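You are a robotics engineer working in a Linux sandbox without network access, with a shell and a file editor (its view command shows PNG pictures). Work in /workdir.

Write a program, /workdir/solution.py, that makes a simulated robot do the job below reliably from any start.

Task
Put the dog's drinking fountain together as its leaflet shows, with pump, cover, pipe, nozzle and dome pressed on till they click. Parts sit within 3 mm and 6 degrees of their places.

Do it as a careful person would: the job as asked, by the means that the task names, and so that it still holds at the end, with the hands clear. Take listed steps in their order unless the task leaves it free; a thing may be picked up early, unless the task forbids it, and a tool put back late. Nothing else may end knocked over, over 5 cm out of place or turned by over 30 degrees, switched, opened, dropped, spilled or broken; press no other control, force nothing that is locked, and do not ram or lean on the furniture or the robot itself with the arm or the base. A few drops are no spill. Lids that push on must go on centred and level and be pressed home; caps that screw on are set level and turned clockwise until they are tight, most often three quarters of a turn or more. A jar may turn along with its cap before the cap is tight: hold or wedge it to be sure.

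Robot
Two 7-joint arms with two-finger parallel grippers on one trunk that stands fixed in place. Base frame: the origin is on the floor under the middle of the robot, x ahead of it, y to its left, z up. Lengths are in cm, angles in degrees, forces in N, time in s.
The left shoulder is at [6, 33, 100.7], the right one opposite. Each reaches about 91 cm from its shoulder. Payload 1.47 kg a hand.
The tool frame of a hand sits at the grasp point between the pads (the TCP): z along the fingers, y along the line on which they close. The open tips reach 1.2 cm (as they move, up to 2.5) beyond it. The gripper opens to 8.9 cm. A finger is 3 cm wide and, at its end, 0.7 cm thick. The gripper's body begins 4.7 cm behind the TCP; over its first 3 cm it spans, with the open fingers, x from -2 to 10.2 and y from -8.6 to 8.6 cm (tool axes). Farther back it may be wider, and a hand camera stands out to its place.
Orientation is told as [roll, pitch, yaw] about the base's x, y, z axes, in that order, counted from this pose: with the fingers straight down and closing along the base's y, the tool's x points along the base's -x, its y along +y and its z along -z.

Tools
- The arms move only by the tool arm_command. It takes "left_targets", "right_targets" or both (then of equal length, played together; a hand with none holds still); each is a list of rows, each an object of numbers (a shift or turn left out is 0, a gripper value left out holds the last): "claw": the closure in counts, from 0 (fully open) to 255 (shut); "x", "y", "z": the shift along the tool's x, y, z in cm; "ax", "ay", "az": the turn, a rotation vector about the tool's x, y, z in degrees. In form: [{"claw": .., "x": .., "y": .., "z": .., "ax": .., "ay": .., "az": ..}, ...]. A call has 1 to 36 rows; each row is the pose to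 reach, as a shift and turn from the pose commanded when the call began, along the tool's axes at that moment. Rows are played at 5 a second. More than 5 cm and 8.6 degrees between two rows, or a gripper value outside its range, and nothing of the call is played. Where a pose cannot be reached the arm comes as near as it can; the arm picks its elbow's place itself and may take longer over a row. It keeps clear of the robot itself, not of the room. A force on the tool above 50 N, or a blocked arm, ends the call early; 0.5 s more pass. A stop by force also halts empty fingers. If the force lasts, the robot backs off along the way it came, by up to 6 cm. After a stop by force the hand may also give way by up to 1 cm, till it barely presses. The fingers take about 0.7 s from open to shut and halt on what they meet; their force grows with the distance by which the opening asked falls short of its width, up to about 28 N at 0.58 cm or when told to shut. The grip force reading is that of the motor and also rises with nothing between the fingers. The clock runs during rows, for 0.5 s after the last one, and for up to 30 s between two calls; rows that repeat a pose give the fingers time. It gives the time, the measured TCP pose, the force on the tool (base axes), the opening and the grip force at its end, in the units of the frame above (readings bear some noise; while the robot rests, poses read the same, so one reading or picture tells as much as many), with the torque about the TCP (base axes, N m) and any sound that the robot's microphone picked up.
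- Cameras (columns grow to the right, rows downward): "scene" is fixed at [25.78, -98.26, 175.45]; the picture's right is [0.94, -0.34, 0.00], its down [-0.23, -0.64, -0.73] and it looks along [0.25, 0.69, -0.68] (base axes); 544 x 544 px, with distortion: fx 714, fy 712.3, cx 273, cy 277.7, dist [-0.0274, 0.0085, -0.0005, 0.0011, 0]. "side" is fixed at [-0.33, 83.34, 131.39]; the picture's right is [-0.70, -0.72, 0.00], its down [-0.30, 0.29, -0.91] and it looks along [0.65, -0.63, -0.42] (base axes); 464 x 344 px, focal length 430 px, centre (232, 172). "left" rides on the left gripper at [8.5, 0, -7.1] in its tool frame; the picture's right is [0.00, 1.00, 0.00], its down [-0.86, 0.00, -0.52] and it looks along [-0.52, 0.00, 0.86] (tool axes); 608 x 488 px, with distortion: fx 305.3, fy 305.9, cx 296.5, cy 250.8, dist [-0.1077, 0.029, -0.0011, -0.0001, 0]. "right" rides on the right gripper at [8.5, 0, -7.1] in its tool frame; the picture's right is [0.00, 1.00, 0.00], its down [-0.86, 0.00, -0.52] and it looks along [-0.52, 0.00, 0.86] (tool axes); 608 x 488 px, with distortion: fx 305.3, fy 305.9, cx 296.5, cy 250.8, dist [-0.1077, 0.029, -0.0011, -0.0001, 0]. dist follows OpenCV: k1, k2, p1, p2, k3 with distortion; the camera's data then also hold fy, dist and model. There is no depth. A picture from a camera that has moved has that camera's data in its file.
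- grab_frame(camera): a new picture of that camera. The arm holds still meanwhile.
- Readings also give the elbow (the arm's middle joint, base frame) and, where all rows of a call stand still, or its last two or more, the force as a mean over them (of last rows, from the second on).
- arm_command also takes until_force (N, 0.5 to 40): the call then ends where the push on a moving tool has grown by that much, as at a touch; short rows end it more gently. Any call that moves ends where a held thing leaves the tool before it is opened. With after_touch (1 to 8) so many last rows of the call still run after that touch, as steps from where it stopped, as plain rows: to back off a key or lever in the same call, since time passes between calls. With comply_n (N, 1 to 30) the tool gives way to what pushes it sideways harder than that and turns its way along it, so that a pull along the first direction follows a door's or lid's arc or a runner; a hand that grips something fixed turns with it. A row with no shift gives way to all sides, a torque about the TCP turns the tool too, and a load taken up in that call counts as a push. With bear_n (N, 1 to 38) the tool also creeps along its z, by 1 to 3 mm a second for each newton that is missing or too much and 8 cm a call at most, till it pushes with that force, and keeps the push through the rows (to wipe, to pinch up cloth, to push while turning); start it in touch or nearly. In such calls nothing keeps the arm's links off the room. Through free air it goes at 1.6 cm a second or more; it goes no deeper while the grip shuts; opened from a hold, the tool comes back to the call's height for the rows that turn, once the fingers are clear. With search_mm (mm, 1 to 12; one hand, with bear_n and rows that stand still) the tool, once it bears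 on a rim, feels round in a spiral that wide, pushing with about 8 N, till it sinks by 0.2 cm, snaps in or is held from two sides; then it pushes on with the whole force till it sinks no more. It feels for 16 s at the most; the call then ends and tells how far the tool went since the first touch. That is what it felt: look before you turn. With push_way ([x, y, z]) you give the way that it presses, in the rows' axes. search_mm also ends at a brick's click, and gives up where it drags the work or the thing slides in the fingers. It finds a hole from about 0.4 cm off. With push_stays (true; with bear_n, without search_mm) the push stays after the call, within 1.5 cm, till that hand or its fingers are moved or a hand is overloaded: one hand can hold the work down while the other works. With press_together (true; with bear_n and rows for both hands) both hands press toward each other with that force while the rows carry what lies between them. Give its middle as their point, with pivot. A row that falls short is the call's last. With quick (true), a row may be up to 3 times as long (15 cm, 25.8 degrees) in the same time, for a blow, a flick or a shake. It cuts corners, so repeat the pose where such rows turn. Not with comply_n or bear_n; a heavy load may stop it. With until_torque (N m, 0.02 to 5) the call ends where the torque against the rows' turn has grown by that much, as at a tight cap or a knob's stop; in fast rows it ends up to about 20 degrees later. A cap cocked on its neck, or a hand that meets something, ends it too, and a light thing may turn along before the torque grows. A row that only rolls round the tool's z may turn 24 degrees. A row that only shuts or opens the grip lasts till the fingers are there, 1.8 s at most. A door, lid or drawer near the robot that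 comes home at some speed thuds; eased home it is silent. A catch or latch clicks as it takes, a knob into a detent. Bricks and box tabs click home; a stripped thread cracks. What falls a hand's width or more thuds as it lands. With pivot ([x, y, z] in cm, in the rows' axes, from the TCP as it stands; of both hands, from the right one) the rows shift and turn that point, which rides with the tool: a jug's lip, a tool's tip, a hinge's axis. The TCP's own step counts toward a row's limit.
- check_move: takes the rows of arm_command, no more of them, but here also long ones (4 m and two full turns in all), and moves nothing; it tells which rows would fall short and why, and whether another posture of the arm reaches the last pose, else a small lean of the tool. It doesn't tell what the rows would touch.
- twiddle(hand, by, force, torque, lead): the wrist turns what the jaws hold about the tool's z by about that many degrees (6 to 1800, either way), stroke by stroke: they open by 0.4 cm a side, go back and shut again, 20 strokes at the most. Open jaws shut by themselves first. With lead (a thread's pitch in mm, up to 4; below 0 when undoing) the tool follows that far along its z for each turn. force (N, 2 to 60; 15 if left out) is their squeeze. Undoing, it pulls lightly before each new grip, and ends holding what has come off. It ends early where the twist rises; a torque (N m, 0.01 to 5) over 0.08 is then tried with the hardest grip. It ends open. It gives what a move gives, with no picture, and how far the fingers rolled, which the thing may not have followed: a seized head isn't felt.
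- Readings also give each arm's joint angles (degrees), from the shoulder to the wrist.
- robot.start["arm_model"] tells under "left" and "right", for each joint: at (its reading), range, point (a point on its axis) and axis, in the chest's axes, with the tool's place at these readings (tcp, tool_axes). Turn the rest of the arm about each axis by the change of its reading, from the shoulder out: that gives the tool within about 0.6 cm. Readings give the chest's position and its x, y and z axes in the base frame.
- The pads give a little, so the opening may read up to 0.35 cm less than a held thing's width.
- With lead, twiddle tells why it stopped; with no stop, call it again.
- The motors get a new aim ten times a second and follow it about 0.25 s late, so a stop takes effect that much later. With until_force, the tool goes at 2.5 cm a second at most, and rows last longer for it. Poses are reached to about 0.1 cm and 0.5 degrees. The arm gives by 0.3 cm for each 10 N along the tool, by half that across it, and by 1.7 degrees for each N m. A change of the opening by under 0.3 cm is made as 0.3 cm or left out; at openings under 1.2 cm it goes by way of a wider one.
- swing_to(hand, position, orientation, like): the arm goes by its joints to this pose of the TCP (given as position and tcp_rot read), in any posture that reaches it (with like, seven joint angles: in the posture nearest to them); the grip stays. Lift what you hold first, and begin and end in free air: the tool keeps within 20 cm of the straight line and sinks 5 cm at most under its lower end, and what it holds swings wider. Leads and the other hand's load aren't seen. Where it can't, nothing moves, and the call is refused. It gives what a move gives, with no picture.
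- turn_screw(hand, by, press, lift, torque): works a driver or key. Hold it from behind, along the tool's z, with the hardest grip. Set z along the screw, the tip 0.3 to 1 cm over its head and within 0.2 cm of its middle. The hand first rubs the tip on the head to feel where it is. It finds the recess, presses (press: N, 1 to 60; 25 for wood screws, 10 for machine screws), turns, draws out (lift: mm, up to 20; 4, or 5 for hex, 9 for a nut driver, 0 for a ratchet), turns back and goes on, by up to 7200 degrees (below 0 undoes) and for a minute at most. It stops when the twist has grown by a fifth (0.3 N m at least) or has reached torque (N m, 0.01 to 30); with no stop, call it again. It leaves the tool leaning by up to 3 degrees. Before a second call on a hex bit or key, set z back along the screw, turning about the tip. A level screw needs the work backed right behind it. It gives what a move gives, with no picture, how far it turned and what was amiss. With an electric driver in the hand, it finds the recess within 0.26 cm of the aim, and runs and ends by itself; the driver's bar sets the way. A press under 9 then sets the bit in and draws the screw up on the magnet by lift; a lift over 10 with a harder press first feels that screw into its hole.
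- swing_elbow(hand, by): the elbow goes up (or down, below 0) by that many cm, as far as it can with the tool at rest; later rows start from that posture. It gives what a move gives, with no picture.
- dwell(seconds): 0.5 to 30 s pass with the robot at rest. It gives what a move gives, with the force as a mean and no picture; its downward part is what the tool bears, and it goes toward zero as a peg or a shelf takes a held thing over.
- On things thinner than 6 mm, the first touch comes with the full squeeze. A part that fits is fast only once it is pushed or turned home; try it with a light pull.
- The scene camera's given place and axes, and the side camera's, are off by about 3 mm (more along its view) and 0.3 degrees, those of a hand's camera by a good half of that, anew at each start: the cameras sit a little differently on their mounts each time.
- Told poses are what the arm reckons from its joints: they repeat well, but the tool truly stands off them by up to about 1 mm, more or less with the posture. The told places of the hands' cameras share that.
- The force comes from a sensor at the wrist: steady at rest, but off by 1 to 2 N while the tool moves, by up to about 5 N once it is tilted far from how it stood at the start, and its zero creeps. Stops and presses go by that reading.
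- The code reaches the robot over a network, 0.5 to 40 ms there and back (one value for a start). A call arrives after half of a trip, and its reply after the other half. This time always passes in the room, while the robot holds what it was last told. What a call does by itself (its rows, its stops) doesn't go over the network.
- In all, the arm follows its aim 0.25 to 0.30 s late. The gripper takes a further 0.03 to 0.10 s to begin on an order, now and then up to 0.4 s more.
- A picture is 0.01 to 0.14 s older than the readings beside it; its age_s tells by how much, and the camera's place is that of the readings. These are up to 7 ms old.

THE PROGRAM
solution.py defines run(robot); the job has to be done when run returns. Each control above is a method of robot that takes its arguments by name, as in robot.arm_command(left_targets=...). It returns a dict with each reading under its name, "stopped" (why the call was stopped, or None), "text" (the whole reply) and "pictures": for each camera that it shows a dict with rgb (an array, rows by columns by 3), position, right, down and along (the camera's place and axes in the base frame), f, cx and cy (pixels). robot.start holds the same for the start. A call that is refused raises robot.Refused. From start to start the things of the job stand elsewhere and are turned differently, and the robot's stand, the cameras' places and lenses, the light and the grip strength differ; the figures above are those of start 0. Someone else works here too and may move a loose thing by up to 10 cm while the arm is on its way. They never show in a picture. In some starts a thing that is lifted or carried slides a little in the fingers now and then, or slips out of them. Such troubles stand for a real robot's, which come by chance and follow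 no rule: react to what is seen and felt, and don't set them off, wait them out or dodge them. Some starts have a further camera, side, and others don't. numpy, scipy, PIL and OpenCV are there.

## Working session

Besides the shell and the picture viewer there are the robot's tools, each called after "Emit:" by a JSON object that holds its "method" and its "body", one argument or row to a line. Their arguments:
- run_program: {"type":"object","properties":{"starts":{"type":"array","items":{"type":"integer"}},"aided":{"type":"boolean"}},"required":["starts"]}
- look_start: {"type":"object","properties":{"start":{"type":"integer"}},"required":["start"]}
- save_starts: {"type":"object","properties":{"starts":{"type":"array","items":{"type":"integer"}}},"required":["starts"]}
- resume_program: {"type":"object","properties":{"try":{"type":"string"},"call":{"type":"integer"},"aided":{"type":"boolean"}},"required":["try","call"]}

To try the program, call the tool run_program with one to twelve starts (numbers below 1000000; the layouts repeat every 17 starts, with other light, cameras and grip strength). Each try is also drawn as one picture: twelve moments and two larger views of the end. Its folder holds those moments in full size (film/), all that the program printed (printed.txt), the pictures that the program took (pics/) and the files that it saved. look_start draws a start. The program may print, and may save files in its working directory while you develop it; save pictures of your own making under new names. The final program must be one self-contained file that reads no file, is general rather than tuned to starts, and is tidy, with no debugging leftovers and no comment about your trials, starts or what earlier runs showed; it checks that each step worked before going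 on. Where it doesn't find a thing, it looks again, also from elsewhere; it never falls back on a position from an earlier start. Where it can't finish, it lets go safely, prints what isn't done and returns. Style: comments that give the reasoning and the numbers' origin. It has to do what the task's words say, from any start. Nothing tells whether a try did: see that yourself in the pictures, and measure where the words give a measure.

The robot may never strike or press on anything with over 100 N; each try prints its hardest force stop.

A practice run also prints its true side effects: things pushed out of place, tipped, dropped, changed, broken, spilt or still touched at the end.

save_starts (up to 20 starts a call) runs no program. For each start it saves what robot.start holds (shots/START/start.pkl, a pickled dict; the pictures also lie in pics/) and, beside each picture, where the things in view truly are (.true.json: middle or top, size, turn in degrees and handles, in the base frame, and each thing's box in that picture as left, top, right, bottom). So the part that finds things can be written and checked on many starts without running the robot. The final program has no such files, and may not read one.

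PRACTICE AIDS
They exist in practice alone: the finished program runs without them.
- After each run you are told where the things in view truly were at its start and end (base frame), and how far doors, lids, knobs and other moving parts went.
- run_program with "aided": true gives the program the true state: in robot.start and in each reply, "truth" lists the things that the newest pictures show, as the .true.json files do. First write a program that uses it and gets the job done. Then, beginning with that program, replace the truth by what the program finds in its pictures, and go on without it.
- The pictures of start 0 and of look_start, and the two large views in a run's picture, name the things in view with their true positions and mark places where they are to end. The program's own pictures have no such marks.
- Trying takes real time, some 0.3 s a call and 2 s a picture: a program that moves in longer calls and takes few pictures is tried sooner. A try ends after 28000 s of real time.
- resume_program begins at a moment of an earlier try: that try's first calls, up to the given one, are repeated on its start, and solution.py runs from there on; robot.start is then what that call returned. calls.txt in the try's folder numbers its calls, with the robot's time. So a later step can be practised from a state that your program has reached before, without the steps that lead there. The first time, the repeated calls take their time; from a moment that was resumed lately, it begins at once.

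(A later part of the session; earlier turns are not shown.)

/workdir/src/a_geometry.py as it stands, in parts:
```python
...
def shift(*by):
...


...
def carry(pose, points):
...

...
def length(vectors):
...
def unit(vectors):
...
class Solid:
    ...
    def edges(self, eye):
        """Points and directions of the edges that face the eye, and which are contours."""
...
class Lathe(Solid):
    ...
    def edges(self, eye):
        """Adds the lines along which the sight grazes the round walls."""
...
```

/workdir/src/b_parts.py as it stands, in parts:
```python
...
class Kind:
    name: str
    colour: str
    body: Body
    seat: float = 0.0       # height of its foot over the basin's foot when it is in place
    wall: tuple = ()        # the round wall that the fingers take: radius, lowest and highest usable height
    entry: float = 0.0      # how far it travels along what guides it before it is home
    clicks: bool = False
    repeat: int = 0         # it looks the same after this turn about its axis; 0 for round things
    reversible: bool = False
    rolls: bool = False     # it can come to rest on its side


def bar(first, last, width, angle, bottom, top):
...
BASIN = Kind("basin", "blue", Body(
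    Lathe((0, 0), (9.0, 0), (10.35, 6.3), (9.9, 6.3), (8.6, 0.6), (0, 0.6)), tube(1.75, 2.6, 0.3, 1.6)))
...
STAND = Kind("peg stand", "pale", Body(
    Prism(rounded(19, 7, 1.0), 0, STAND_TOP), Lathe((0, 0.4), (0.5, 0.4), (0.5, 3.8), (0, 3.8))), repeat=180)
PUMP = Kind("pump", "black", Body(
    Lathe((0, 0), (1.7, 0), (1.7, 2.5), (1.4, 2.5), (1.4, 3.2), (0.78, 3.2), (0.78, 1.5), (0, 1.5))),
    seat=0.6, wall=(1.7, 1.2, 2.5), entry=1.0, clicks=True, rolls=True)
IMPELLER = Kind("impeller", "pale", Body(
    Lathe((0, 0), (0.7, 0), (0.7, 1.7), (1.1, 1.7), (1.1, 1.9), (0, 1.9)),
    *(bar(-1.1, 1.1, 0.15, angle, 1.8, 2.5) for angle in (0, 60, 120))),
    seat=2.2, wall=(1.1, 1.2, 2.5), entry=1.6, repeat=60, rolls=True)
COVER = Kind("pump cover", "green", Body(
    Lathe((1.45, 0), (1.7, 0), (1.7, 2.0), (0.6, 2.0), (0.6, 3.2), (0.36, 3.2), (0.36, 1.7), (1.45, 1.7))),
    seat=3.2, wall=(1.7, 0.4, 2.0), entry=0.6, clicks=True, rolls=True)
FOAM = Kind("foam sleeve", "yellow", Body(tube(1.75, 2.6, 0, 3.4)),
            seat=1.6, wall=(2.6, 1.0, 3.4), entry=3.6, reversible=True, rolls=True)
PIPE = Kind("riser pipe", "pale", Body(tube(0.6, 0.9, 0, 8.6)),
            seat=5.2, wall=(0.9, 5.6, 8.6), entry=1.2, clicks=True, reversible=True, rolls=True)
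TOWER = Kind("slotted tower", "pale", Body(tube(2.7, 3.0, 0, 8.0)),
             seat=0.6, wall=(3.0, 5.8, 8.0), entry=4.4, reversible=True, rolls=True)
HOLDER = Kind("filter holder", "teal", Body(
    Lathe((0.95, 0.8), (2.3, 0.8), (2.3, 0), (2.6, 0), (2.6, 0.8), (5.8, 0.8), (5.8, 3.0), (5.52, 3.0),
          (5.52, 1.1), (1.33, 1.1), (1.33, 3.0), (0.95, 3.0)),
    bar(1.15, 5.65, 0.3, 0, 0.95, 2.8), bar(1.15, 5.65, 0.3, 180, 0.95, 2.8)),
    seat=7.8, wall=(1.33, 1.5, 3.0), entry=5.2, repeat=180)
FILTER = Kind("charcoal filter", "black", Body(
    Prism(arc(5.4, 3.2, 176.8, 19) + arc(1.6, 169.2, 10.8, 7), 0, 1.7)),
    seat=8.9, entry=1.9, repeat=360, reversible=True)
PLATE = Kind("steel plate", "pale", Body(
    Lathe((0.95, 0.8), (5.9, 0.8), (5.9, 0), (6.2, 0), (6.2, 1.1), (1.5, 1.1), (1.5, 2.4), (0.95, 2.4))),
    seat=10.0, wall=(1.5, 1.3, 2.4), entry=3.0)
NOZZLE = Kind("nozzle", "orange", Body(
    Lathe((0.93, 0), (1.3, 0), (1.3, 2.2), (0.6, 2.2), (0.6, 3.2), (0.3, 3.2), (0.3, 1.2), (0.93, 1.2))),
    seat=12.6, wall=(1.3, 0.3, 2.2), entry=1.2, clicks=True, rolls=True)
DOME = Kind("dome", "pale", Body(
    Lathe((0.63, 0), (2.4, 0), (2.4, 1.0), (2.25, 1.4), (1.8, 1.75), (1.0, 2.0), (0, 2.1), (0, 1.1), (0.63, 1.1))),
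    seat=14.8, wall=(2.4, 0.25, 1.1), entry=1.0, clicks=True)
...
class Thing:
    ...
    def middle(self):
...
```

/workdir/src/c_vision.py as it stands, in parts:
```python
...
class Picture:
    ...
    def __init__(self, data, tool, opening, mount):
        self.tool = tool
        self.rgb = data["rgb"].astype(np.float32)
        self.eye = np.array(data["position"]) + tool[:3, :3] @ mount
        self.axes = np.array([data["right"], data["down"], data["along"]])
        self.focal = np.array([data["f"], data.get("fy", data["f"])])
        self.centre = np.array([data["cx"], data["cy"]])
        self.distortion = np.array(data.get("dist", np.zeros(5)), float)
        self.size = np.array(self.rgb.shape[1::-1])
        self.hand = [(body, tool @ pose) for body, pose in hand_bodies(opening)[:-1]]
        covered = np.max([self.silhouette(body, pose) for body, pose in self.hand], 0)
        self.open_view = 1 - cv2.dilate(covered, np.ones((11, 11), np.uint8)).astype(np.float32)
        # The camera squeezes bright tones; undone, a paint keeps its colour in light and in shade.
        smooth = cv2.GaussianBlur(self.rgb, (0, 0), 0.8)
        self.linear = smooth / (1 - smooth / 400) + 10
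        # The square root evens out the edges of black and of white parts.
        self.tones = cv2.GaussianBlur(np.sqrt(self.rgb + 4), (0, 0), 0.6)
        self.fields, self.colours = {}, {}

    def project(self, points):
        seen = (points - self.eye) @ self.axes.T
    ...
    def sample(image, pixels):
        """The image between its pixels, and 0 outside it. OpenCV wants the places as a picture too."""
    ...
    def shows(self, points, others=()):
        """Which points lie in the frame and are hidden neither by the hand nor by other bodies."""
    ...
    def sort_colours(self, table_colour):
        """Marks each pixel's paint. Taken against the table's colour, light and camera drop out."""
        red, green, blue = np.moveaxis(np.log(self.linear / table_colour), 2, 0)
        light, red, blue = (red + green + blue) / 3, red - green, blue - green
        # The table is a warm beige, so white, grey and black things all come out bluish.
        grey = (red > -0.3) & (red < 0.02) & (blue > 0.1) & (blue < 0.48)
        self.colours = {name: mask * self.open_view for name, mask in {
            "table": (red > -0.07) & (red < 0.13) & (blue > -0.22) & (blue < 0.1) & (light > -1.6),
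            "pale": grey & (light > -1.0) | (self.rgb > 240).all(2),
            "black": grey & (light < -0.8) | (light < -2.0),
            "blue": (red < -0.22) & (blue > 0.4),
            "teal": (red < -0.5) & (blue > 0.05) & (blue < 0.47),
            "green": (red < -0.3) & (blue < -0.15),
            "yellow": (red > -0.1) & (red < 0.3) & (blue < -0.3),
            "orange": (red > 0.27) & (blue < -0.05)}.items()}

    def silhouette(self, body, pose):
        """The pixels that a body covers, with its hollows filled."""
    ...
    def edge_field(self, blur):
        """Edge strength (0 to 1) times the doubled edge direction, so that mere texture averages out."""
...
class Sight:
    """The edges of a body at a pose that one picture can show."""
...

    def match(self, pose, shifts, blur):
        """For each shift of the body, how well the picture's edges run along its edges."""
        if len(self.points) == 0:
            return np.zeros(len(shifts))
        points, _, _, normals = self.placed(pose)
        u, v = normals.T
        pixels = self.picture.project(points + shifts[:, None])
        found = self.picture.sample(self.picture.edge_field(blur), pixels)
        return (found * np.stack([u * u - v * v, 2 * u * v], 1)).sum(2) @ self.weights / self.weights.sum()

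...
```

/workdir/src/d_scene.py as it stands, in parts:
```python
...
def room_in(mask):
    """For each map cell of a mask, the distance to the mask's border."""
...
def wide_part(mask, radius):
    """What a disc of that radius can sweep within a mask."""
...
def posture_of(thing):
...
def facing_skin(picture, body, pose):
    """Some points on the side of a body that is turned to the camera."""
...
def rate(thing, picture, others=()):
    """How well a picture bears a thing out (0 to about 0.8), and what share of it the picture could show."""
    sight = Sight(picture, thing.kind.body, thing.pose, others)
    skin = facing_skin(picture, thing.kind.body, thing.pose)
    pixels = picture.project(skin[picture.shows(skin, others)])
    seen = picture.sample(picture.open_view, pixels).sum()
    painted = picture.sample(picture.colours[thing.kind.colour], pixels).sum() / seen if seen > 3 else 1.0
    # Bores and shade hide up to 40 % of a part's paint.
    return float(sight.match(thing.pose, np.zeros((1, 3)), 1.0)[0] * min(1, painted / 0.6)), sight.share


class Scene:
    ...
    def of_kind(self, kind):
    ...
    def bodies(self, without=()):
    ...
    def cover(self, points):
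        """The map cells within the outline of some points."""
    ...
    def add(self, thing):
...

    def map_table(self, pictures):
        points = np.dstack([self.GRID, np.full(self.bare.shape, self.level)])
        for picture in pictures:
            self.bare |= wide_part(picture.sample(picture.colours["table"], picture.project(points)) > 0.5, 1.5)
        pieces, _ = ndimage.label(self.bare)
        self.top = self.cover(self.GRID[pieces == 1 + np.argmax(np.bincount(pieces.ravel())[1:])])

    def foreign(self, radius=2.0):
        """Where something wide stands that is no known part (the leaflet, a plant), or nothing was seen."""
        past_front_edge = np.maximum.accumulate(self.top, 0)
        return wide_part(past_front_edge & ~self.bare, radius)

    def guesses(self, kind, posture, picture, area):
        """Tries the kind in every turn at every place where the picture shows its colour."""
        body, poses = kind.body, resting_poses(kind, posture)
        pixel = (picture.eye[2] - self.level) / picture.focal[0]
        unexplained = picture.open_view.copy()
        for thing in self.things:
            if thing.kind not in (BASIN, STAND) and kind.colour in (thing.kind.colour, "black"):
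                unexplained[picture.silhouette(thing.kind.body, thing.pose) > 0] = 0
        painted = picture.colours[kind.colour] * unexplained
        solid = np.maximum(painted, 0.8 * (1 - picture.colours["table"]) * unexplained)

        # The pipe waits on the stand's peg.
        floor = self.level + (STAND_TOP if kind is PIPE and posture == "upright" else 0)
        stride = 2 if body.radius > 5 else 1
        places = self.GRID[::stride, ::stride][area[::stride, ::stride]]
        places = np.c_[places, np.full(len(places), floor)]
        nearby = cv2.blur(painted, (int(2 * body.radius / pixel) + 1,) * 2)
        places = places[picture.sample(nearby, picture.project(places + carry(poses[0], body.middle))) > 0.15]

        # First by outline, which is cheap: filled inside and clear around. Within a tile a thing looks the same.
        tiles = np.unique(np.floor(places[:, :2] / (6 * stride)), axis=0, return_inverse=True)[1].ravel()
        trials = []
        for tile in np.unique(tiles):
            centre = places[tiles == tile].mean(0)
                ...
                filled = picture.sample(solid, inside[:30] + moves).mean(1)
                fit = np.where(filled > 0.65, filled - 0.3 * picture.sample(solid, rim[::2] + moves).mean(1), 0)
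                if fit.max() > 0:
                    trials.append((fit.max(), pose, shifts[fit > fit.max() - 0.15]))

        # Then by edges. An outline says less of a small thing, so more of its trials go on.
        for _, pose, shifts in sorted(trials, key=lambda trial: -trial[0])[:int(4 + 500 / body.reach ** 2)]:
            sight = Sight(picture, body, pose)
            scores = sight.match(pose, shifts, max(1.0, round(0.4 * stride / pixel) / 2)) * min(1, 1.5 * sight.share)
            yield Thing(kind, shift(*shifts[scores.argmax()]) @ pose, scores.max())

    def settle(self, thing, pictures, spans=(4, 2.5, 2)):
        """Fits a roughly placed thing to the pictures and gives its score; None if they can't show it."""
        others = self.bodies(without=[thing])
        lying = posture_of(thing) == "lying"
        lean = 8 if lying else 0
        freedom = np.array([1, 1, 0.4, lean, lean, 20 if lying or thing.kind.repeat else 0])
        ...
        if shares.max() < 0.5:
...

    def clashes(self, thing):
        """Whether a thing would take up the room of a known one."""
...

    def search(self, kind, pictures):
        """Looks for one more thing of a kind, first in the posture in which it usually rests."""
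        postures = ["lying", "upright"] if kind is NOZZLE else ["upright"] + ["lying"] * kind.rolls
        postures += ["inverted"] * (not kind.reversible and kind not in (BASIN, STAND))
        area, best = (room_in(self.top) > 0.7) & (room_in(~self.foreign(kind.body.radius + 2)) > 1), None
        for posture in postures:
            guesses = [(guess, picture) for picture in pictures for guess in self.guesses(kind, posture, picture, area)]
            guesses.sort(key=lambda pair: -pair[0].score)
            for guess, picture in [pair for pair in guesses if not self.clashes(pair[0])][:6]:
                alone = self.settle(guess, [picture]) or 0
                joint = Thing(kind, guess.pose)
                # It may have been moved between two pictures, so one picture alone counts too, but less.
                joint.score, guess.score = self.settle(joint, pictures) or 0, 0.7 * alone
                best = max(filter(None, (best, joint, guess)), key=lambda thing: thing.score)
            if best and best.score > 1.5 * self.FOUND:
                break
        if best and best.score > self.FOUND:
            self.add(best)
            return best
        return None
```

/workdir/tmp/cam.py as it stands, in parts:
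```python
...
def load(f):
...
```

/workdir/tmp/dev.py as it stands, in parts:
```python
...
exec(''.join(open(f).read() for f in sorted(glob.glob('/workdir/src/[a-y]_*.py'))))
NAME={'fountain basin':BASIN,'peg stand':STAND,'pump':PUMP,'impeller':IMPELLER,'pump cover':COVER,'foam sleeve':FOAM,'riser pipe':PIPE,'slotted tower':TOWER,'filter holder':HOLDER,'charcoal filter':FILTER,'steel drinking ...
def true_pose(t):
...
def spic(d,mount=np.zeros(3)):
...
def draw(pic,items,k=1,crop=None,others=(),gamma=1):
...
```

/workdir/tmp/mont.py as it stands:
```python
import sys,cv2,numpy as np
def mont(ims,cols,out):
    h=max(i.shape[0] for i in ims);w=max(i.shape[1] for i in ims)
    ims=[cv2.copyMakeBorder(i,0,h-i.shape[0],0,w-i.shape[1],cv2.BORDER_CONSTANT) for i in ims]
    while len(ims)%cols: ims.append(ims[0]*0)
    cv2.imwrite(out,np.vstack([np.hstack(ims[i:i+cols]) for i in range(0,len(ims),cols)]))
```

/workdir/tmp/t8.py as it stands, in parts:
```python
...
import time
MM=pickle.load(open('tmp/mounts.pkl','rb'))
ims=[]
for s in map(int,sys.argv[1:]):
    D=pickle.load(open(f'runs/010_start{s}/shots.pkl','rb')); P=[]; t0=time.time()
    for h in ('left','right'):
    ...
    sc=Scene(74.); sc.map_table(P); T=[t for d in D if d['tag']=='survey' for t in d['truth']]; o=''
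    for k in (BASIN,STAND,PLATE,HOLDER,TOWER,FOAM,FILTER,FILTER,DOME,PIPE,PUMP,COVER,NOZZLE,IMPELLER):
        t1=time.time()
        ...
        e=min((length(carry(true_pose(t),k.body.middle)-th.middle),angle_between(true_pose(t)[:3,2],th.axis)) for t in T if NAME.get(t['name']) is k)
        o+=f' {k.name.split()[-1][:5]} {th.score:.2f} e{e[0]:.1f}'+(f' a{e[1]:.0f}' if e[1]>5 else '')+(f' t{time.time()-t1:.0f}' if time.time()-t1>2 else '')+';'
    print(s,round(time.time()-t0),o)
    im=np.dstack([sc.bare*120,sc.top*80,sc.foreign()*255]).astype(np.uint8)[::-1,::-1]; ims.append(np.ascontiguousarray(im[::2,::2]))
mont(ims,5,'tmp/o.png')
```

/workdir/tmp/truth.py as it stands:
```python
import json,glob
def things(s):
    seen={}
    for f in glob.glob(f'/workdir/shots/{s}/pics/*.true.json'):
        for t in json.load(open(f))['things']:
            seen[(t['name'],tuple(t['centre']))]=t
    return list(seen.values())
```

```bash
cd /workdir; cat > tmp/t9.py <<'E'
from dev import *
MM=pickle.load(open('tmp/mounts.pkl','rb'))
ims=[]
for s in (1,2,3,6,7,13):
    D=pickle.load(open(f'runs/010_start{s}/shots.pkl','rb'))
    for n,idx in (('impeller',(0,1,3)),('riser pipe',(0,1)),('nozzle',(0,2))):
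      for d in [[d for d in D if d['hand']=='left'][i] for i in idx]:
        p=spic(d,MM[s,'left'][:3]); g=np.mgrid[46:84:.7,-55:55:.7,74:75].reshape(3,-1).T
        p.sort_colours(np.median(p.sample(p.linear,p.project(g[p.shows(g)])),0))
        t=[t for t in d['truth'] if t['name']==n]
        if not t: ims.append(np.zeros((200,200,3),np.uint8)); continue
        th=Thing(NAME[n],true_pose(t[0])); sc=Scene(74); r=sc.settle(th,[p])
        im=draw(p,[(th.kind.body,th.pose)][:int(d['tag']!='survey' or n!='impeller')],5 if d['tag']=='survey' and n!='riser pipe' else 2,(th.middle,100)); cv2.putText(im,'%d %.2f'%(s,r or 0),(2,15),0,.5,(0,0,255),1); ims.append(im)
mont(ims,7,'tmp/o.png')
E
python tmp/t9.py
```

```text
(no output)
```

View /workdir/tmp/o.png

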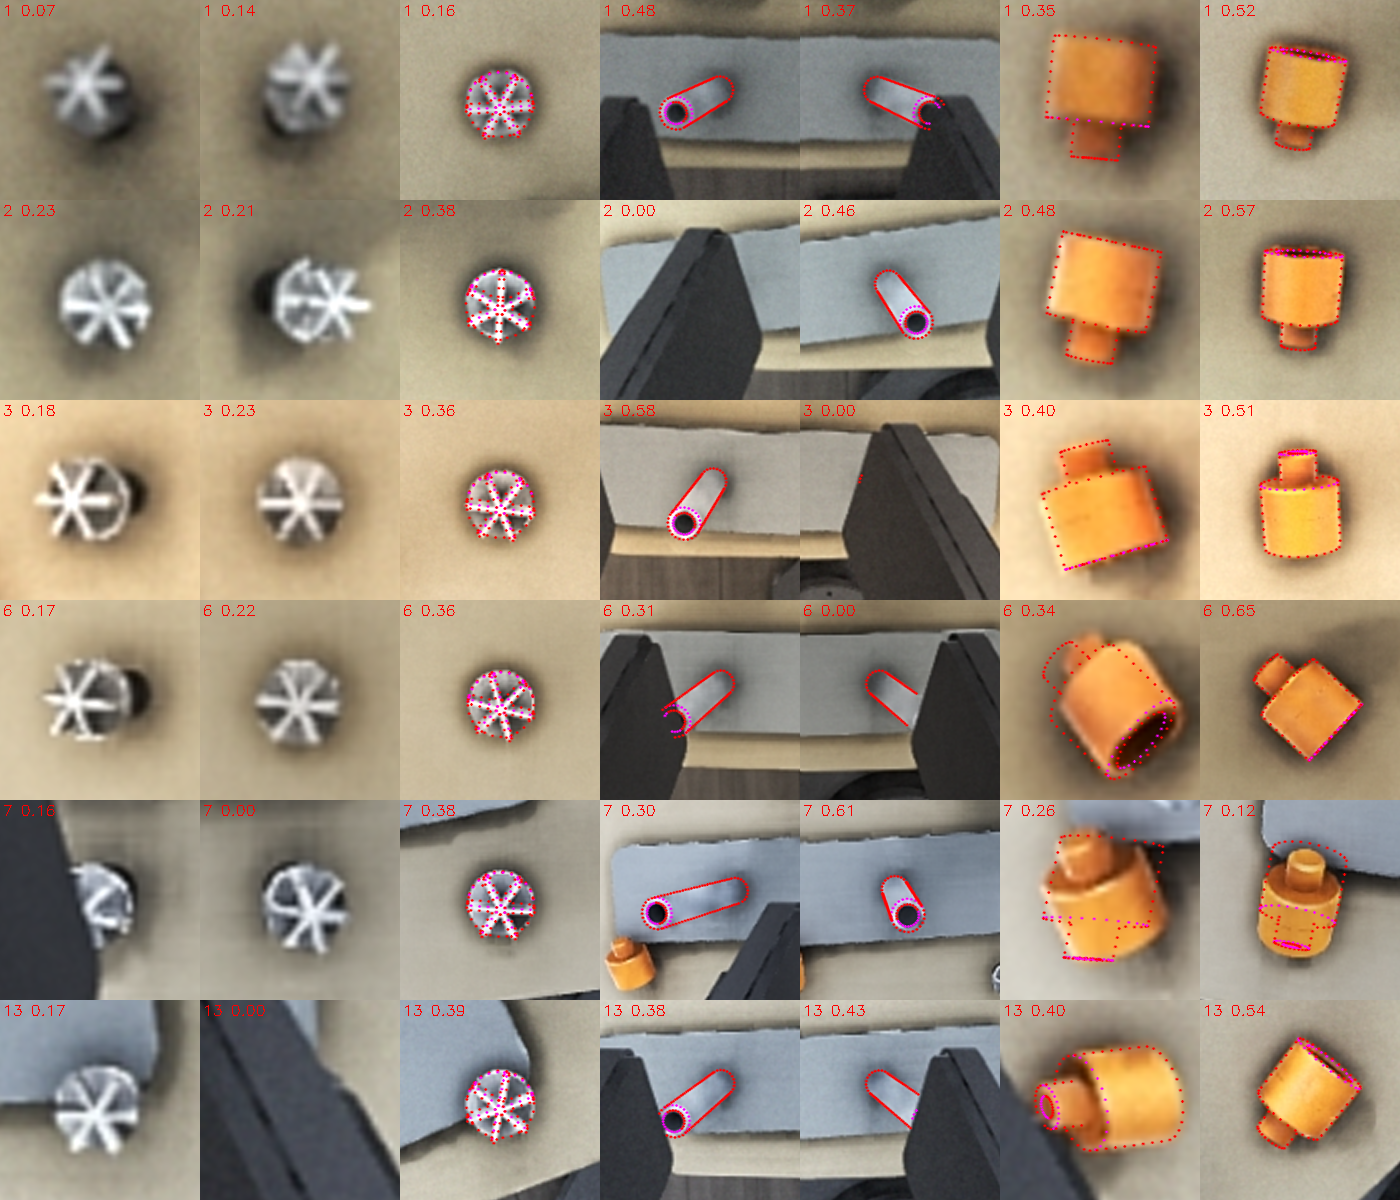

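```bash
cd /workdir; cat > tmp/t10.py <<'E'
from dev import *
MM=pickle.load(open('tmp/mounts.pkl','rb'))
for s in (1,2,3,4,6,7,9,10,11,13):
    D=pickle.load(open(f'runs/010_start{s}/shots.pkl','rb')); o=''
    for d in [[d for d in D if d['hand']=='left'][i] for i in (0,1,3)]:
        p=spic(d,MM[s,'left'][:3]); g=np.mgrid[46:84:.7,-55:55:.7,74:75].reshape(3,-1).T
        p.sort_colours(np.median(p.sample(p.linear,p.project(g[p.shows(g)])),0))
        t=[t for t in d['truth'] if t['name']=='impeller']
        if not t: continue
        P=true_pose(t[0]); S=Sight(p,IMPELLER.body,P); sh=np.mgrid[-.6:.61:.1,-.6:.61:.1,0:1].reshape(3,-1).T
        if S.share<.8: continue
        a=[S.match(P,sh,b).max() for b in (.5,1)]
        k=(S.points[:,2]>2.49)&(length(S.points[:,:2])>.4)&(np.abs((unit(S.points[:,:2])*S.directions[:,:2]).sum(1))>.7); S.points=S.points[k]; S.directions=S.directions[k]; S.weights=S.weights[k]
        b=[S.match(P,sh,b).max() for b in (.5,1)]
        px=p.project(facing_skin(p,IMPELLER.body,P)); c=[p.sample(p.colours[n],px).mean() for n in('pale','black','table')]
        o+=f' | {np.array(a)} {np.array(b)} {np.array(c)}'
    print(s,o)
E
python tmp/t10.py
```

```text
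1  | [0.13 0.1 ] [0.15 0.1 ] [0.76 0.2  0.1 ] | [0.17 0.14] [0.25 0.2 ] [0.77 0.   0.23] | [0.38 0.32] [0.54 0.47] [0.27 0.   0.73]
2  | [0.29 0.22] [0.35 0.28] [1.   0.01 0.  ] | [0.27 0.22] [0.29 0.23] [0.86 0.07 0.06] | [0.4  0.35] [0.63 0.56] [0.96 0.1  0.  ]
3  | [0.22 0.18] [0.42 0.33] [0.8  0.09 0.12] | [0.31 0.23] [0.5  0.36] [0.96 0.03 0.02] | [0.4  0.34] [0.64 0.56] [0.96 0.06 0.01]
4  | [0.28 0.2 ] [0.38 0.31] [0.85 0.   0.15] | [0.24 0.21] [0.34 0.29] [0.16 0.   0.84] | [0.41 0.35] [0.62 0.52] [0.43 0.05 0.74]
6  | [0.27 0.21] [0.47 0.36] [0.82 0.09 0.15] | [0.29 0.22] [0.44 0.34] [0.92 0.02 0.08] | [0.44 0.36] [0.66 0.53] [0.91 0.09 0.04]
7  | [0.26 0.2 ] [0.41 0.31] [0.01 0.   1.  ] | [0.45 0.39] [0.63 0.53] [0.95 0.07 0.  ]
9  | [0.22 0.18] [0.36 0.27] [0.79 0.1  0.09] | [0.27 0.21] [0.37 0.29] [0.98 0.02 0.02] | [0.39 0.33] [0.59 0.51] [0.96 0.07 0.  ]
10  | [0.21 0.16] [0.17 0.12] [0.83 0.03 0.12] | [0.22 0.18] [0.33 0.25] [0.87 0.   0.13] | [0.43 0.37] [0.61 0.53] [0.97 0.09 0.  ]
11  | [0.22 0.17] [0.32 0.24] [0.86 0.08 0.08] | [0.22 0.17] [0.4  0.34] [0.94 0.   0.06] | [0.42 0.37] [0.62 0.52] [0.94 0.05 0.03]
13  | [0.26 0.18] [0.4  0.32] [0.99 0.   0.01] | [0.43 0.37] [0.58 0.53] [0.84 0.08 0.4 ]
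```

```bash
cd /workdir; python - <<'E'
s=open('src/c_vision.py').read()
s=s.replace("        self.fields, self.colours = {}, {}\n","        self.fields, self.colours = {}, {}\n        self.spare = np.ones_like(self.open_view)   # 0 where a known thing accounts for the picture\n")
s=s.replace('''    def match(self, pose, shifts, blur):
        """For each shift of the body, how well the picture's edges run along its edges."""''','''    def match(self, pose, shifts, blur):
        """For each shift of the body, how well the picture's spare edges run along its edges."""''')
s=s.replace('''        found = self.picture.sample(self.picture.edge_field(blur), pixels)
''','''        found = self.picture.sample(self.picture.edge_field(blur) * self.picture.spare[..., None], pixels)
''')
open('src/c_vision.py','w').write(s)
s=open('src/d_scene.py').read()
s=s.replace('''        unexplained = picture.open_view.copy()
        for thing in self.things:
            if thing.kind not in (BASIN, STAND) and kind.colour in (thing.kind.colour, "black"):
                unexplained[picture.silhouette(thing.kind.body, thing.pose) > 0] = 0
        painted = picture.colours[kind.colour] * unexplained
        solid = np.maximum(painted, 0.8 * (1 - picture.colours["table"]) * unexplained)
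''','''        painted = picture.colours[kind.colour] * picture.spare
        solid = np.maximum(painted, 0.8 * (picture.open_view - picture.colours["table"]) * picture.spare)
''')
s=s.replace('''    def map_table(''','''    def account(self, pictures, without=()):
        """Marks what the known things explain, so that nothing else is seen into it."""
        for picture in pictures:
            picture.spare = np.ones_like(picture.spare)
            for thing in self.things:
                if thing in without:
                    continue
                if thing not in picture.claims:
                    picture.claims[thing] = self.claim(thing, picture)
                picture.spare[picture.claims[thing]] = 0

    @staticmethod
    def claim(thing, picture):
        mask = picture.silhouette(thing.kind.body, thing.pose)
        if thing.kind in (BASIN, STAND) and mask.any():
            # Other things may rest on these, so only their edges are theirs.
            mask[:] = 0
            for pixel in picture.project(carry(thing.pose, Sight(picture, thing.kind.body, thing.pose).points)):
                cv2.circle(mask, pixel.round().astype(int), 2, 1, -1)
        return cv2.dilate(mask, np.ones((3, 3))) > 0

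    def map_table(''')
s=s.replace('''        for posture in postures:
''','''        self.account(pictures)
        for posture in postures:
''')
s=s.replace("np.zeros((1, 3)), 1.0)[0] * min(1, painted / 0.6))","np.zeros((1, 3)), 0.6)[0] * min(1, painted / 0.6) / thing.kind.clarity)")
s=s.replace("max(1.0, round(0.4 * stride / pixel) / 2)","max(0.6, round(0.3 * stride / pixel) / 2)")
open('src/d_scene.py','w').write(s)
s=open('src/c_vision.py').read()
s=s.replace("self.fields, self.colours = {}, {}","self.fields, self.colours, self.claims = {}, {}, {}")
open('src/c_vision.py','w').write(s)
s=open('src/b_parts.py').read()
s=s.replace("    rolls: bool = False     # it can come to rest on its side\n","    rolls: bool = False     # it can come to rest on its side\n    clarity: float = 1.0    # how well its edges show, against those of a plain ring\n")
s=s.replace("repeat=60, rolls=True)","repeat=60, rolls=True, clarity=0.5)").replace("seat=3.2, wall=(1.7, 0.4, 2.0), entry=0.6, clicks=True, rolls=True)","seat=3.2, wall=(1.7, 0.4, 2.0), entry=0.6, clicks=True, rolls=True, clarity=0.85)").replace("seat=12.6, wall=(1.3, 0.3, 2.2), entry=1.2, clicks=True, rolls=True)","seat=12.6, wall=(1.3, 0.3, 2.2), entry=1.2, clicks=True, rolls=True, clarity=0.75)").replace("entry=1.2, clicks=True, reversible=True, rolls=True)","entry=1.2, clicks=True, reversible=True, rolls=True, clarity=0.85)")
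open('src/b_parts.py','w').write(s)
s=open('tmp/t8.py').read()
s=s.replace("(BASIN,STAND,PLATE,HOLDER,TOWER,FOAM,FILTER,FILTER,DOME,PIPE,PUMP,COVER,NOZZLE,IMPELLER)","(BASIN,HOLDER,FOAM,COVER,NOZZLE,PLATE,TOWER,FILTER,FILTER,STAND,DOME,PIPE,PUMP,IMPELLER)")
s=s.replace("    print(s,round","    for k in (IMPELLER,PIPE,DOME,PUMP,NOZZLE,TOWER):\n        sc.FOUND=.1; th=sc.search(k,P)\n        if th: sc.things.remove(th); o+=f' FALSE {k.name} {th.score:.2f} {posture_of(th)} {th.middle[:2].round()}'\n    print(s,round")
open('tmp/t8.py','w').write(s)
E
(timeout 550 python tmp/t8.py 1 2 3 4 6 > tmp/a.txt 2>&1 &) ; timeout 550 python tmp/t8.py 7 9 10 11 13; sleep 15; cat tmp/a.txt
```

```text
7 53  basin 0.72 e0.1 t2; holde 0.69 e0.2; sleev 0.44 e0.8; cover 0.62 e0.2; nozzl 0.59 e0.1 a136; plate 0.69 e0.2; tower 0.67 e0.1; filte 0.63 e0.2 t4; filte 0.56 e0.1 t4; stand 0.55 e0.1 t4; dome 0.67 e0.1; pipe 0.43 e0.1 t5; pump 0.68 e0.1; impel 0.47 e0.1 t4; FALSE impeller 0.40 upright [ 43. -56.] FALSE riser pipe 0.24 upright [84. -7.] FALSE dome 0.39 upright [ 87. -14.] FALSE pump 0.27 upright [ 87. -11.] FALSE nozzle 0.16 lying [90. 15.] FALSE slotted tower 0.21 lying [ 39. -50.]
9 31  basin 0.72 e0.2; holde 0.65 e0.2; sleev 0.67 e0.1; cover 0.63 e0.1; nozzl 0.56 e0.2; plate 0.69 e0.3; tower 0.69 e0.1; filte 0.72 e0.2; filte 0.65 e0.1 t2; stand 0.57 e0.2 t4; dome 0.80 e0.1; pipe 0.50 e100.1; pump 0.73 e0.2; impel 0.46 e0.4 t2; FALSE impeller 0.19 upright [90. 20.] FALSE riser pipe 0.35 upright [52. 69.] FALSE dome 0.16 upright [55. 17.] FALSE pump 0.19 lying [ 82. -75.] FALSE slotted tower 0.17 upright [56. 24.]
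10 36  basin 0.68 e0.3 t2; holde 0.64 e0.3 t2; sleev 0.67 e0.4; cover 0.62 e0.5; nozzle NONE; plate 0.67 e0.4; tower 0.62 e0.3; filte 0.61 e0.5 t2; filte 0.46 e0.7 t2; stand 0.51 e0.4 t4; dome 0.77 e0.4; pipe 0.42 e98.6 t4; pump 0.69 e0.5; impel 0.53 e16.5 a180 t7; FALSE impeller 0.32 upright [49. 44.] FALSE riser pipe 0.22 upright [ 56. -68.] FALSE dome 0.20 upright [53. 36.] FALSE pump 0.26 lying [56. 75.] FALSE nozzle 0.69 lying [52. 36.] FALSE slotted tower 0.18 upright [54. 29.]
11 28  basin 0.69 e0.2; holde 0.67 e0.3; sleev 0.63 e0.1; cover 0.66 e0.3; nozzl 0.51 e0.2; plate 0.61 e0.4; tower 0.54 e0.2; filte 0.64 e0.1; filte 0.57 e0.4; stand 0.54 e0.3 t2; dome 0.84 e0.2; riser  NONE; pump 0.67 e0.3; impel 0.39 e0.2 t6; FALSE impeller 0.16 upright [79.  7.] FALSE riser pipe 0.25 upright [90. 32.] FALSE dome 0.29 upright [80. 10.] FALSE slotted tower 0.21 upright [ 52. -59.]
13 29  basin 0.66 e0.2; holde 0.72 e0.1; sleev 0.68 e0.4; cover 0.50 e0.3; nozzl 0.57 e0.9 a176; plate 0.69 e0.5; tower 0.68 e0.2; filte 0.64 e0.4; filte 0.58 e0.2; stand 0.47 e0.1 t2; dome 0.66 e0.4; pipe 0.60 e100.0 a87 t2; pump 0.49 e0.5; impel 0.58 e91.8 a88 t5; FALSE impeller 0.22 upright [49. 30.] FALSE riser pipe 0.38 upright [52. 69.] FALSE dome 0.26 upright [48. 21.] FALSE pump 0.17 inverted [ 67. -76.] FALSE slotted tower 0.19 upright [52. 24.]
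1 43  basin 0.71 e0.2 t2; holde 0.64 e0.2; sleev 0.66 e0.2; cover 0.65 e0.2; nozzl 0.63 e0.1; plate 0.66 e0.2; tower 0.72 e0.1; filte 0.65 e0.2 t3; filte 0.62 e0.2 t2; stand 0.55 e0.2 t3; dome 0.72 e0.3; pipe 0.38 e93.8 a91 t4; pump 0.67 e0.2; impel 0.46 e0.9 a84 t8; FALSE impeller 0.18 upright [82. 73.] FALSE riser pipe 0.36 upright [54. 24.] FALSE dome 0.18 upright [55. 16.] FALSE pump 0.34 lying [59. 75.] FALSE slotted tower 0.17 upright [55. 24.]
2 38  basin 0.72 e0.1 t2; holde 0.69 e0.2; sleev 0.65 e0.2; cover 0.59 e0.3; nozzl 0.66 e0.3; plate 0.67 e0.2; tower 0.71 e0.2; filte 0.61 e0.1 t3; filte 0.56 e0.2 t3; stand 0.57 e0.8 t3; dome 0.84 e0.2; pipe 0.50 e0.4; pump 0.66 e0.1; impel 0.48 e0.2; FALSE impeller 0.25 upright [53. 78.] FALSE riser pipe 0.28 upright [ 53. -64.] FALSE dome 0.14 upright [48. 30.] FALSE pump 0.29 lying [56. 79.] FALSE slotted tower 0.29 lying [50. 26.]
3 32  basin 0.68 e0.2 t2; holde 0.65 e0.2; sleev 0.71 e0.3; cover 0.58 e0.2; nozzl 0.51 e0.2; plate 0.65 e0.2; tower 0.66 e0.2; filte 0.63 e0.3 t3; filte 0.57 e0.1 t2; stand 0.51 e0.7 t3; dome 0.69 e0.1; pipe 0.35 e0.3 t2; pump 0.71 e0.1; impel 0.47 e0.1; FALSE impeller 0.23 upright [96. 15.] FALSE riser pipe 0.25 upright [ 54. -68.] FALSE dome 0.24 upright [47. 24.] FALSE pump 0.14 inverted [56. 74.] FALSE slotted tower 0.24 lying [50. 26.]
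4 28  basin 0.69 e0.3; holde 0.67 e0.4; sleev 0.66 e0.3; cover 0.55 e0.8; nozzl 0.61 e0.4 a7; plate 0.62 e0.3; tower 0.43 e11.2 a97 t3; filte 0.63 e0.4; filte 0.57 e0.2; stand 0.46 e0.8; dome 0.73 e0.3; pipe 0.43 e0.4 t2; pump 0.66 e0.5; impel 0.54 e8.3 a86 t5; FALSE impeller 0.37 upright [59. 21.] FALSE riser pipe 0.36 upright [ 41. -37.] FALSE dome 0.23 upright [75. 29.] FALSE pump 0.22 upright [73. 24.] FALSE slotted tower 0.34 upright [71. 25.]
6 30  basin 0.65 e0.4; holde 0.67 e0.5; sleev 0.62 e0.3; cover 0.69 e0.4; nozzl 0.63 e0.6; plate 0.59 e0.4; tower 0.64 e0.4; filte 0.70 e0.3; filte 0.48 e0.2; stand 0.54 e0.4 t3; dome 0.70 e0.6; riser  NONE; pump 0.62 e0.2; impel 0.45 e0.4; FALSE impeller 0.18 upright [43. 51.] FALSE riser pipe 0.28 upright [ 50. -70.] FALSE dome 0.21 upright [48. 25.] FALSE pump 0.21 lying [ 95. -69.] FALSE slotted tower 0.23 lying [51. 17.]
```

View /workdir/tmp/o.png

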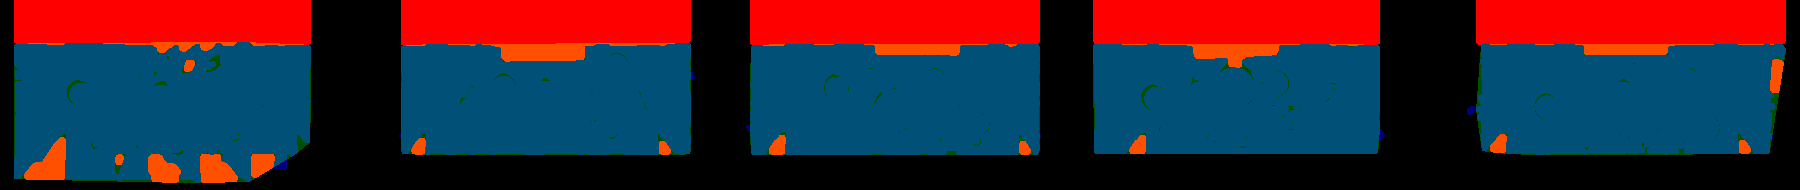

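```bash
cd /workdir; python - <<'E'
s=open('src/d_scene.py').read()
i=s.index('    def map_table('); j=s.index('    def foreign(')
s=s[:i]+'''    def map_table(self, pictures):
        """Floor and paper can have the table's colour, but an edge parts them from it."""
        points = np.dstack([self.GRID, np.full(self.bare.shape, self.level)])
        for picture in pictures:
            plain = picture.colours["table"] * (length(picture.edge_field(1.0)) < 0.45)
            self.bare |= wide_part(picture.sample(plain, picture.project(points)) > 0.9, 1.5)
        pieces, _ = ndimage.label(wide_part(self.bare, 1.5))
        self.top = self.cover(self.GRID[pieces == 1 + np.argmax(np.bincount(pieces.ravel())[1:])])

'''+s[j:]
i=s.index('    def search(')
s=s[:i]+'''    def search(self, kind, pictures):
        """Looks for one more thing of a kind, first in the posture in which it usually rests."""
        postures = ["lying", "upright"] if kind is NOZZLE else ["upright"] + ["lying"] * kind.rolls
        postures += ["inverted"] * (not kind.reversible and kind not in (BASIN, STAND))
        area = (room_in(self.top) > 0.5) & (room_in(~self.foreign(kind.body.radius + 2)) > 1)
        self.account(pictures)
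        found = []
        for posture in postures:
            guesses = [(guess, picture) for picture in pictures for guess in self.guesses(kind, posture, picture, area)]
            guesses.sort(key=lambda pair: -pair[0].score)
            if kind is PIPE and posture == "upright":
                guesses[:0] = [(Thing(PIPE, stand.pose @ shift(0, 0, STAND_TOP)), pictures[-1])
                               for stand in self.of_kind(STAND)]
            odds = 1.0 if posture == postures[0] else 0.8
            for guess, picture in [pair for pair in guesses if not self.clashes(pair[0])][:8]:
                alone = self.settle(guess, [picture]) or 0
                joint = Thing(kind, guess.pose)
                # It may have been moved between two pictures, so one picture alone counts too, but less.
                joint.score, guess.score = odds * (self.settle(joint, pictures) or 0), odds * 0.7 * alone
                found += [joint, guess]
            if any(thing.score > 1.3 * self.FOUND for thing in found):
                break
        best = max(found, key=lambda thing: thing.score, default=None)
        if best is None or best.score < self.FOUND:
            return None
        self.add(best)
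        return best
'''
s=s.replace('''            mask[:] = 0
            for pixel in picture.project(carry(thing.pose, Sight(picture, thing.kind.body, thing.pose).points)):
''','''            mask[:] = 0
            points = Sight(picture, thing.kind.body, thing.pose).points
            for pixel in picture.project(carry(thing.pose, points[length(points[:, :2]) > 1])):
''')
s=s.replace('''        others = self.bodies(without=[thing])
''','''        others = self.bodies(without=[thing] + self.of_kind(STAND))
''')
s=s.replace('''        # The pipe waits on the stand's peg.
        floor = self.level + (STAND_TOP if kind is PIPE and posture == "upright" else 0)
''','').replace("np.full(len(places), floor)","np.full(len(places), self.level)")
open('src/d_scene.py','w').write(s)
s=open('src/c_vision.py').read()
s=s.replace("(blue > -0.22) & (blue < 0.1)","(blue > -0.22) & (blue < 0.085)").replace("(red < 0.02) & (blue > 0.1)","(red < 0.02) & (blue > 0.085)")
open('src/c_vision.py','w').write(s)
s=open('tmp/t8.py').read()
s=s.replace("(BASIN,HOLDER,FOAM,COVER,NOZZLE,PLATE,TOWER,FILTER,FILTER,STAND,DOME,PIPE,PUMP,IMPELLER)","(BASIN,HOLDER,PLATE,STAND,FILTER,FILTER,TOWER,PIPE,FOAM,DOME,COVER,NOZZLE,PUMP,IMPELLER)")
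s=s.replace("o+=f' {k.name.split()[-1][:5]} {th.score:.2f} e{e[0]:.1f}'","o+=f' {k.name.split()[-1][:4]} {th.score:.2f}'+(f' e{e[0]:.1f}' if e[0]>.6 else '')").replace("time.time()-t1>2","time.time()-t1>5").replace("if th: sc.things.remove(th); o+=f' FALSE {k.name} {th.score:.2f} {posture_of(th)} {th.middle[:2].round()}'","if th: sc.things.remove(th); o+=f' FALSE {k.name} {th.score:.2f} {posture_of(th)} {th.middle[:2].round()}' if th.score>.25 else ''")
open('tmp/t8.py','w').write(s)
E
(timeout 550 python tmp/t8.py 1 2 3 4 6 > tmp/a.txt 2>&1 &) ; timeout 550 python tmp/t8.py 9 10 11 13 7; sleep 25; cat tmp/a.txt
```

```text
9 22  basi 0.72; hold 0.65; plat 0.69; stan 0.57; filt 0.72; filt 0.65; towe 0.69; pipe 0.60; slee 0.67; dome 0.80; cove 0.63; nozz 0.56; pump 0.73; impe 0.46;
10 28  basi 0.68; hold 0.64; plat 0.67; stan 0.51; filt 0.61; filt 0.53; towe 0.62; pipe 0.63; slee 0.67; dome 0.77; cove 0.62; nozz 0.69; pump 0.69; impe 0.33 e9.4 a80; FALSE impeller 0.32 upright [49. 44.] FALSE slotted tower 0.26 lying [53. 31.]
11 44  basi 0.69; hold 0.67; plat 0.61; stan 0.54; filt 0.64; filt 0.57; towe 0.54; pipe 0.59; slee 0.63; dome 0.84; cove 0.66; nozz 0.51; pump 0.67; impe 0.39 t8; FALSE dome 0.29 upright [80. 10.]
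13 30  basi 0.66; hold 0.72; plat 0.69; stan 0.47; filt 0.64; filt 0.58; towe 0.68; pipe 0.46; slee 0.68; dome 0.67; cove 0.50; nozz 0.57 e0.9 a176; pump 0.50; impell NONE;
7 23  basi 0.72; filter NONE; plat 0.69; peg st NONE; filt 0.63; filt 0.56; slotte NONE; riser  NONE; slee 0.67; dome NONE; cove 0.62; nozzle NONE; pump 0.68; impell NONE;
1 33  basi 0.71; hold 0.64; plat 0.66; stan 0.55; filt 0.65; filt 0.62; towe 0.72; pipe 0.52; slee 0.66; dome 0.72; cove 0.65; nozz 0.63; pump 0.67; impe 0.42; FALSE impeller 0.26 lying [53. 26.] FALSE riser pipe 0.27 upright [55. 73.]
2 31  basi 0.72; hold 0.69; plat 0.67; stan 0.57 e0.8; filt 0.61; filt 0.56; towe 0.71; pipe 0.65; slee 0.65; dome 0.84; cove 0.59; nozz 0.66; pump 0.66; impe 0.48;
3 34  basi 0.68; hold 0.65; plat 0.65; stan 0.51 e0.7; filt 0.63; filt 0.57; towe 0.67; pipe 0.45; slee 0.71; dome 0.69; cove 0.58; nozz 0.51; pump 0.71; impe 0.47; FALSE riser pipe 0.26 upright [52. 73.]
4 31  basi 0.69; hold 0.67; plat 0.62; stan 0.50; filt 0.63; filt 0.57; towe 0.38; pipe 0.56; slee 0.66; dome 0.73; cove 0.55 e0.8; nozz 0.61 a7; pump 0.68; impe 0.43 e8.3 a86; FALSE impeller 0.37 upright [59. 21.]
6 35  basi 0.65; hold 0.67; plat 0.59; stan 0.54; filt 0.70; filt 0.48; towe 0.64; pipe 0.46; slee 0.62; dome 0.70; cove 0.69; nozz 0.63; pump 0.62; impe 0.45; FALSE impeller 0.35 lying [95. 20.]
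```

```bash
cd /workdir; cat > tmp/t7.py <<'E'
from dev import *
ims=[]
for s,h,k in ((7,'left',0),(7,'left',1),(7,'right',0),(4,'left',1),(13,'left',0),(1,'left',0)):
    D=pickle.load(open(f'runs/010_start{s}/shots.pkl','rb'))
    ps=[spic(d) for d in D if d['hand']==h]
    g=np.mgrid[46:84:.7,-55:55:.7,74:75].reshape(3,-1).T
    v=np.concatenate([p.sample(p.linear,p.project(g[p.shows(g)])) for p in ps[:2]]); tab=np.median(v,0); L=np.log(v/tab)
    print(s,h,tab,np.median(L[:,0]-L[:,1]),np.median(L[:,2]-L[:,1]))
    p=ps[k]; L=np.log(p.linear/tab); r=L[...,0]-L[...,1]; b=L[...,2]-L[...,1]
    im=np.dstack([128+b*600,128+0*b,128+r*1200]).clip(0,255).astype(np.uint8); ims.append(im)
mont(ims,3,'tmp/o.png')
E
python tmp/t7.py
```

```text
7 left [258.47 258.85 255.74] 0.037606537 -0.10483551
7 left [258.47 258.85 255.74] 0.037606537 -0.10483551
7 right [345.53 311.48 274.89] 0.0061300546 -0.0374967
4 left [218.63 225.83 220.58] 0.022930654 -0.073343456
13 left [329.73 320.58 287.58] 0.0030601118 -0.024381712
1 left [234.64 217.38 177.18] 0.009753317 -0.04021272
```

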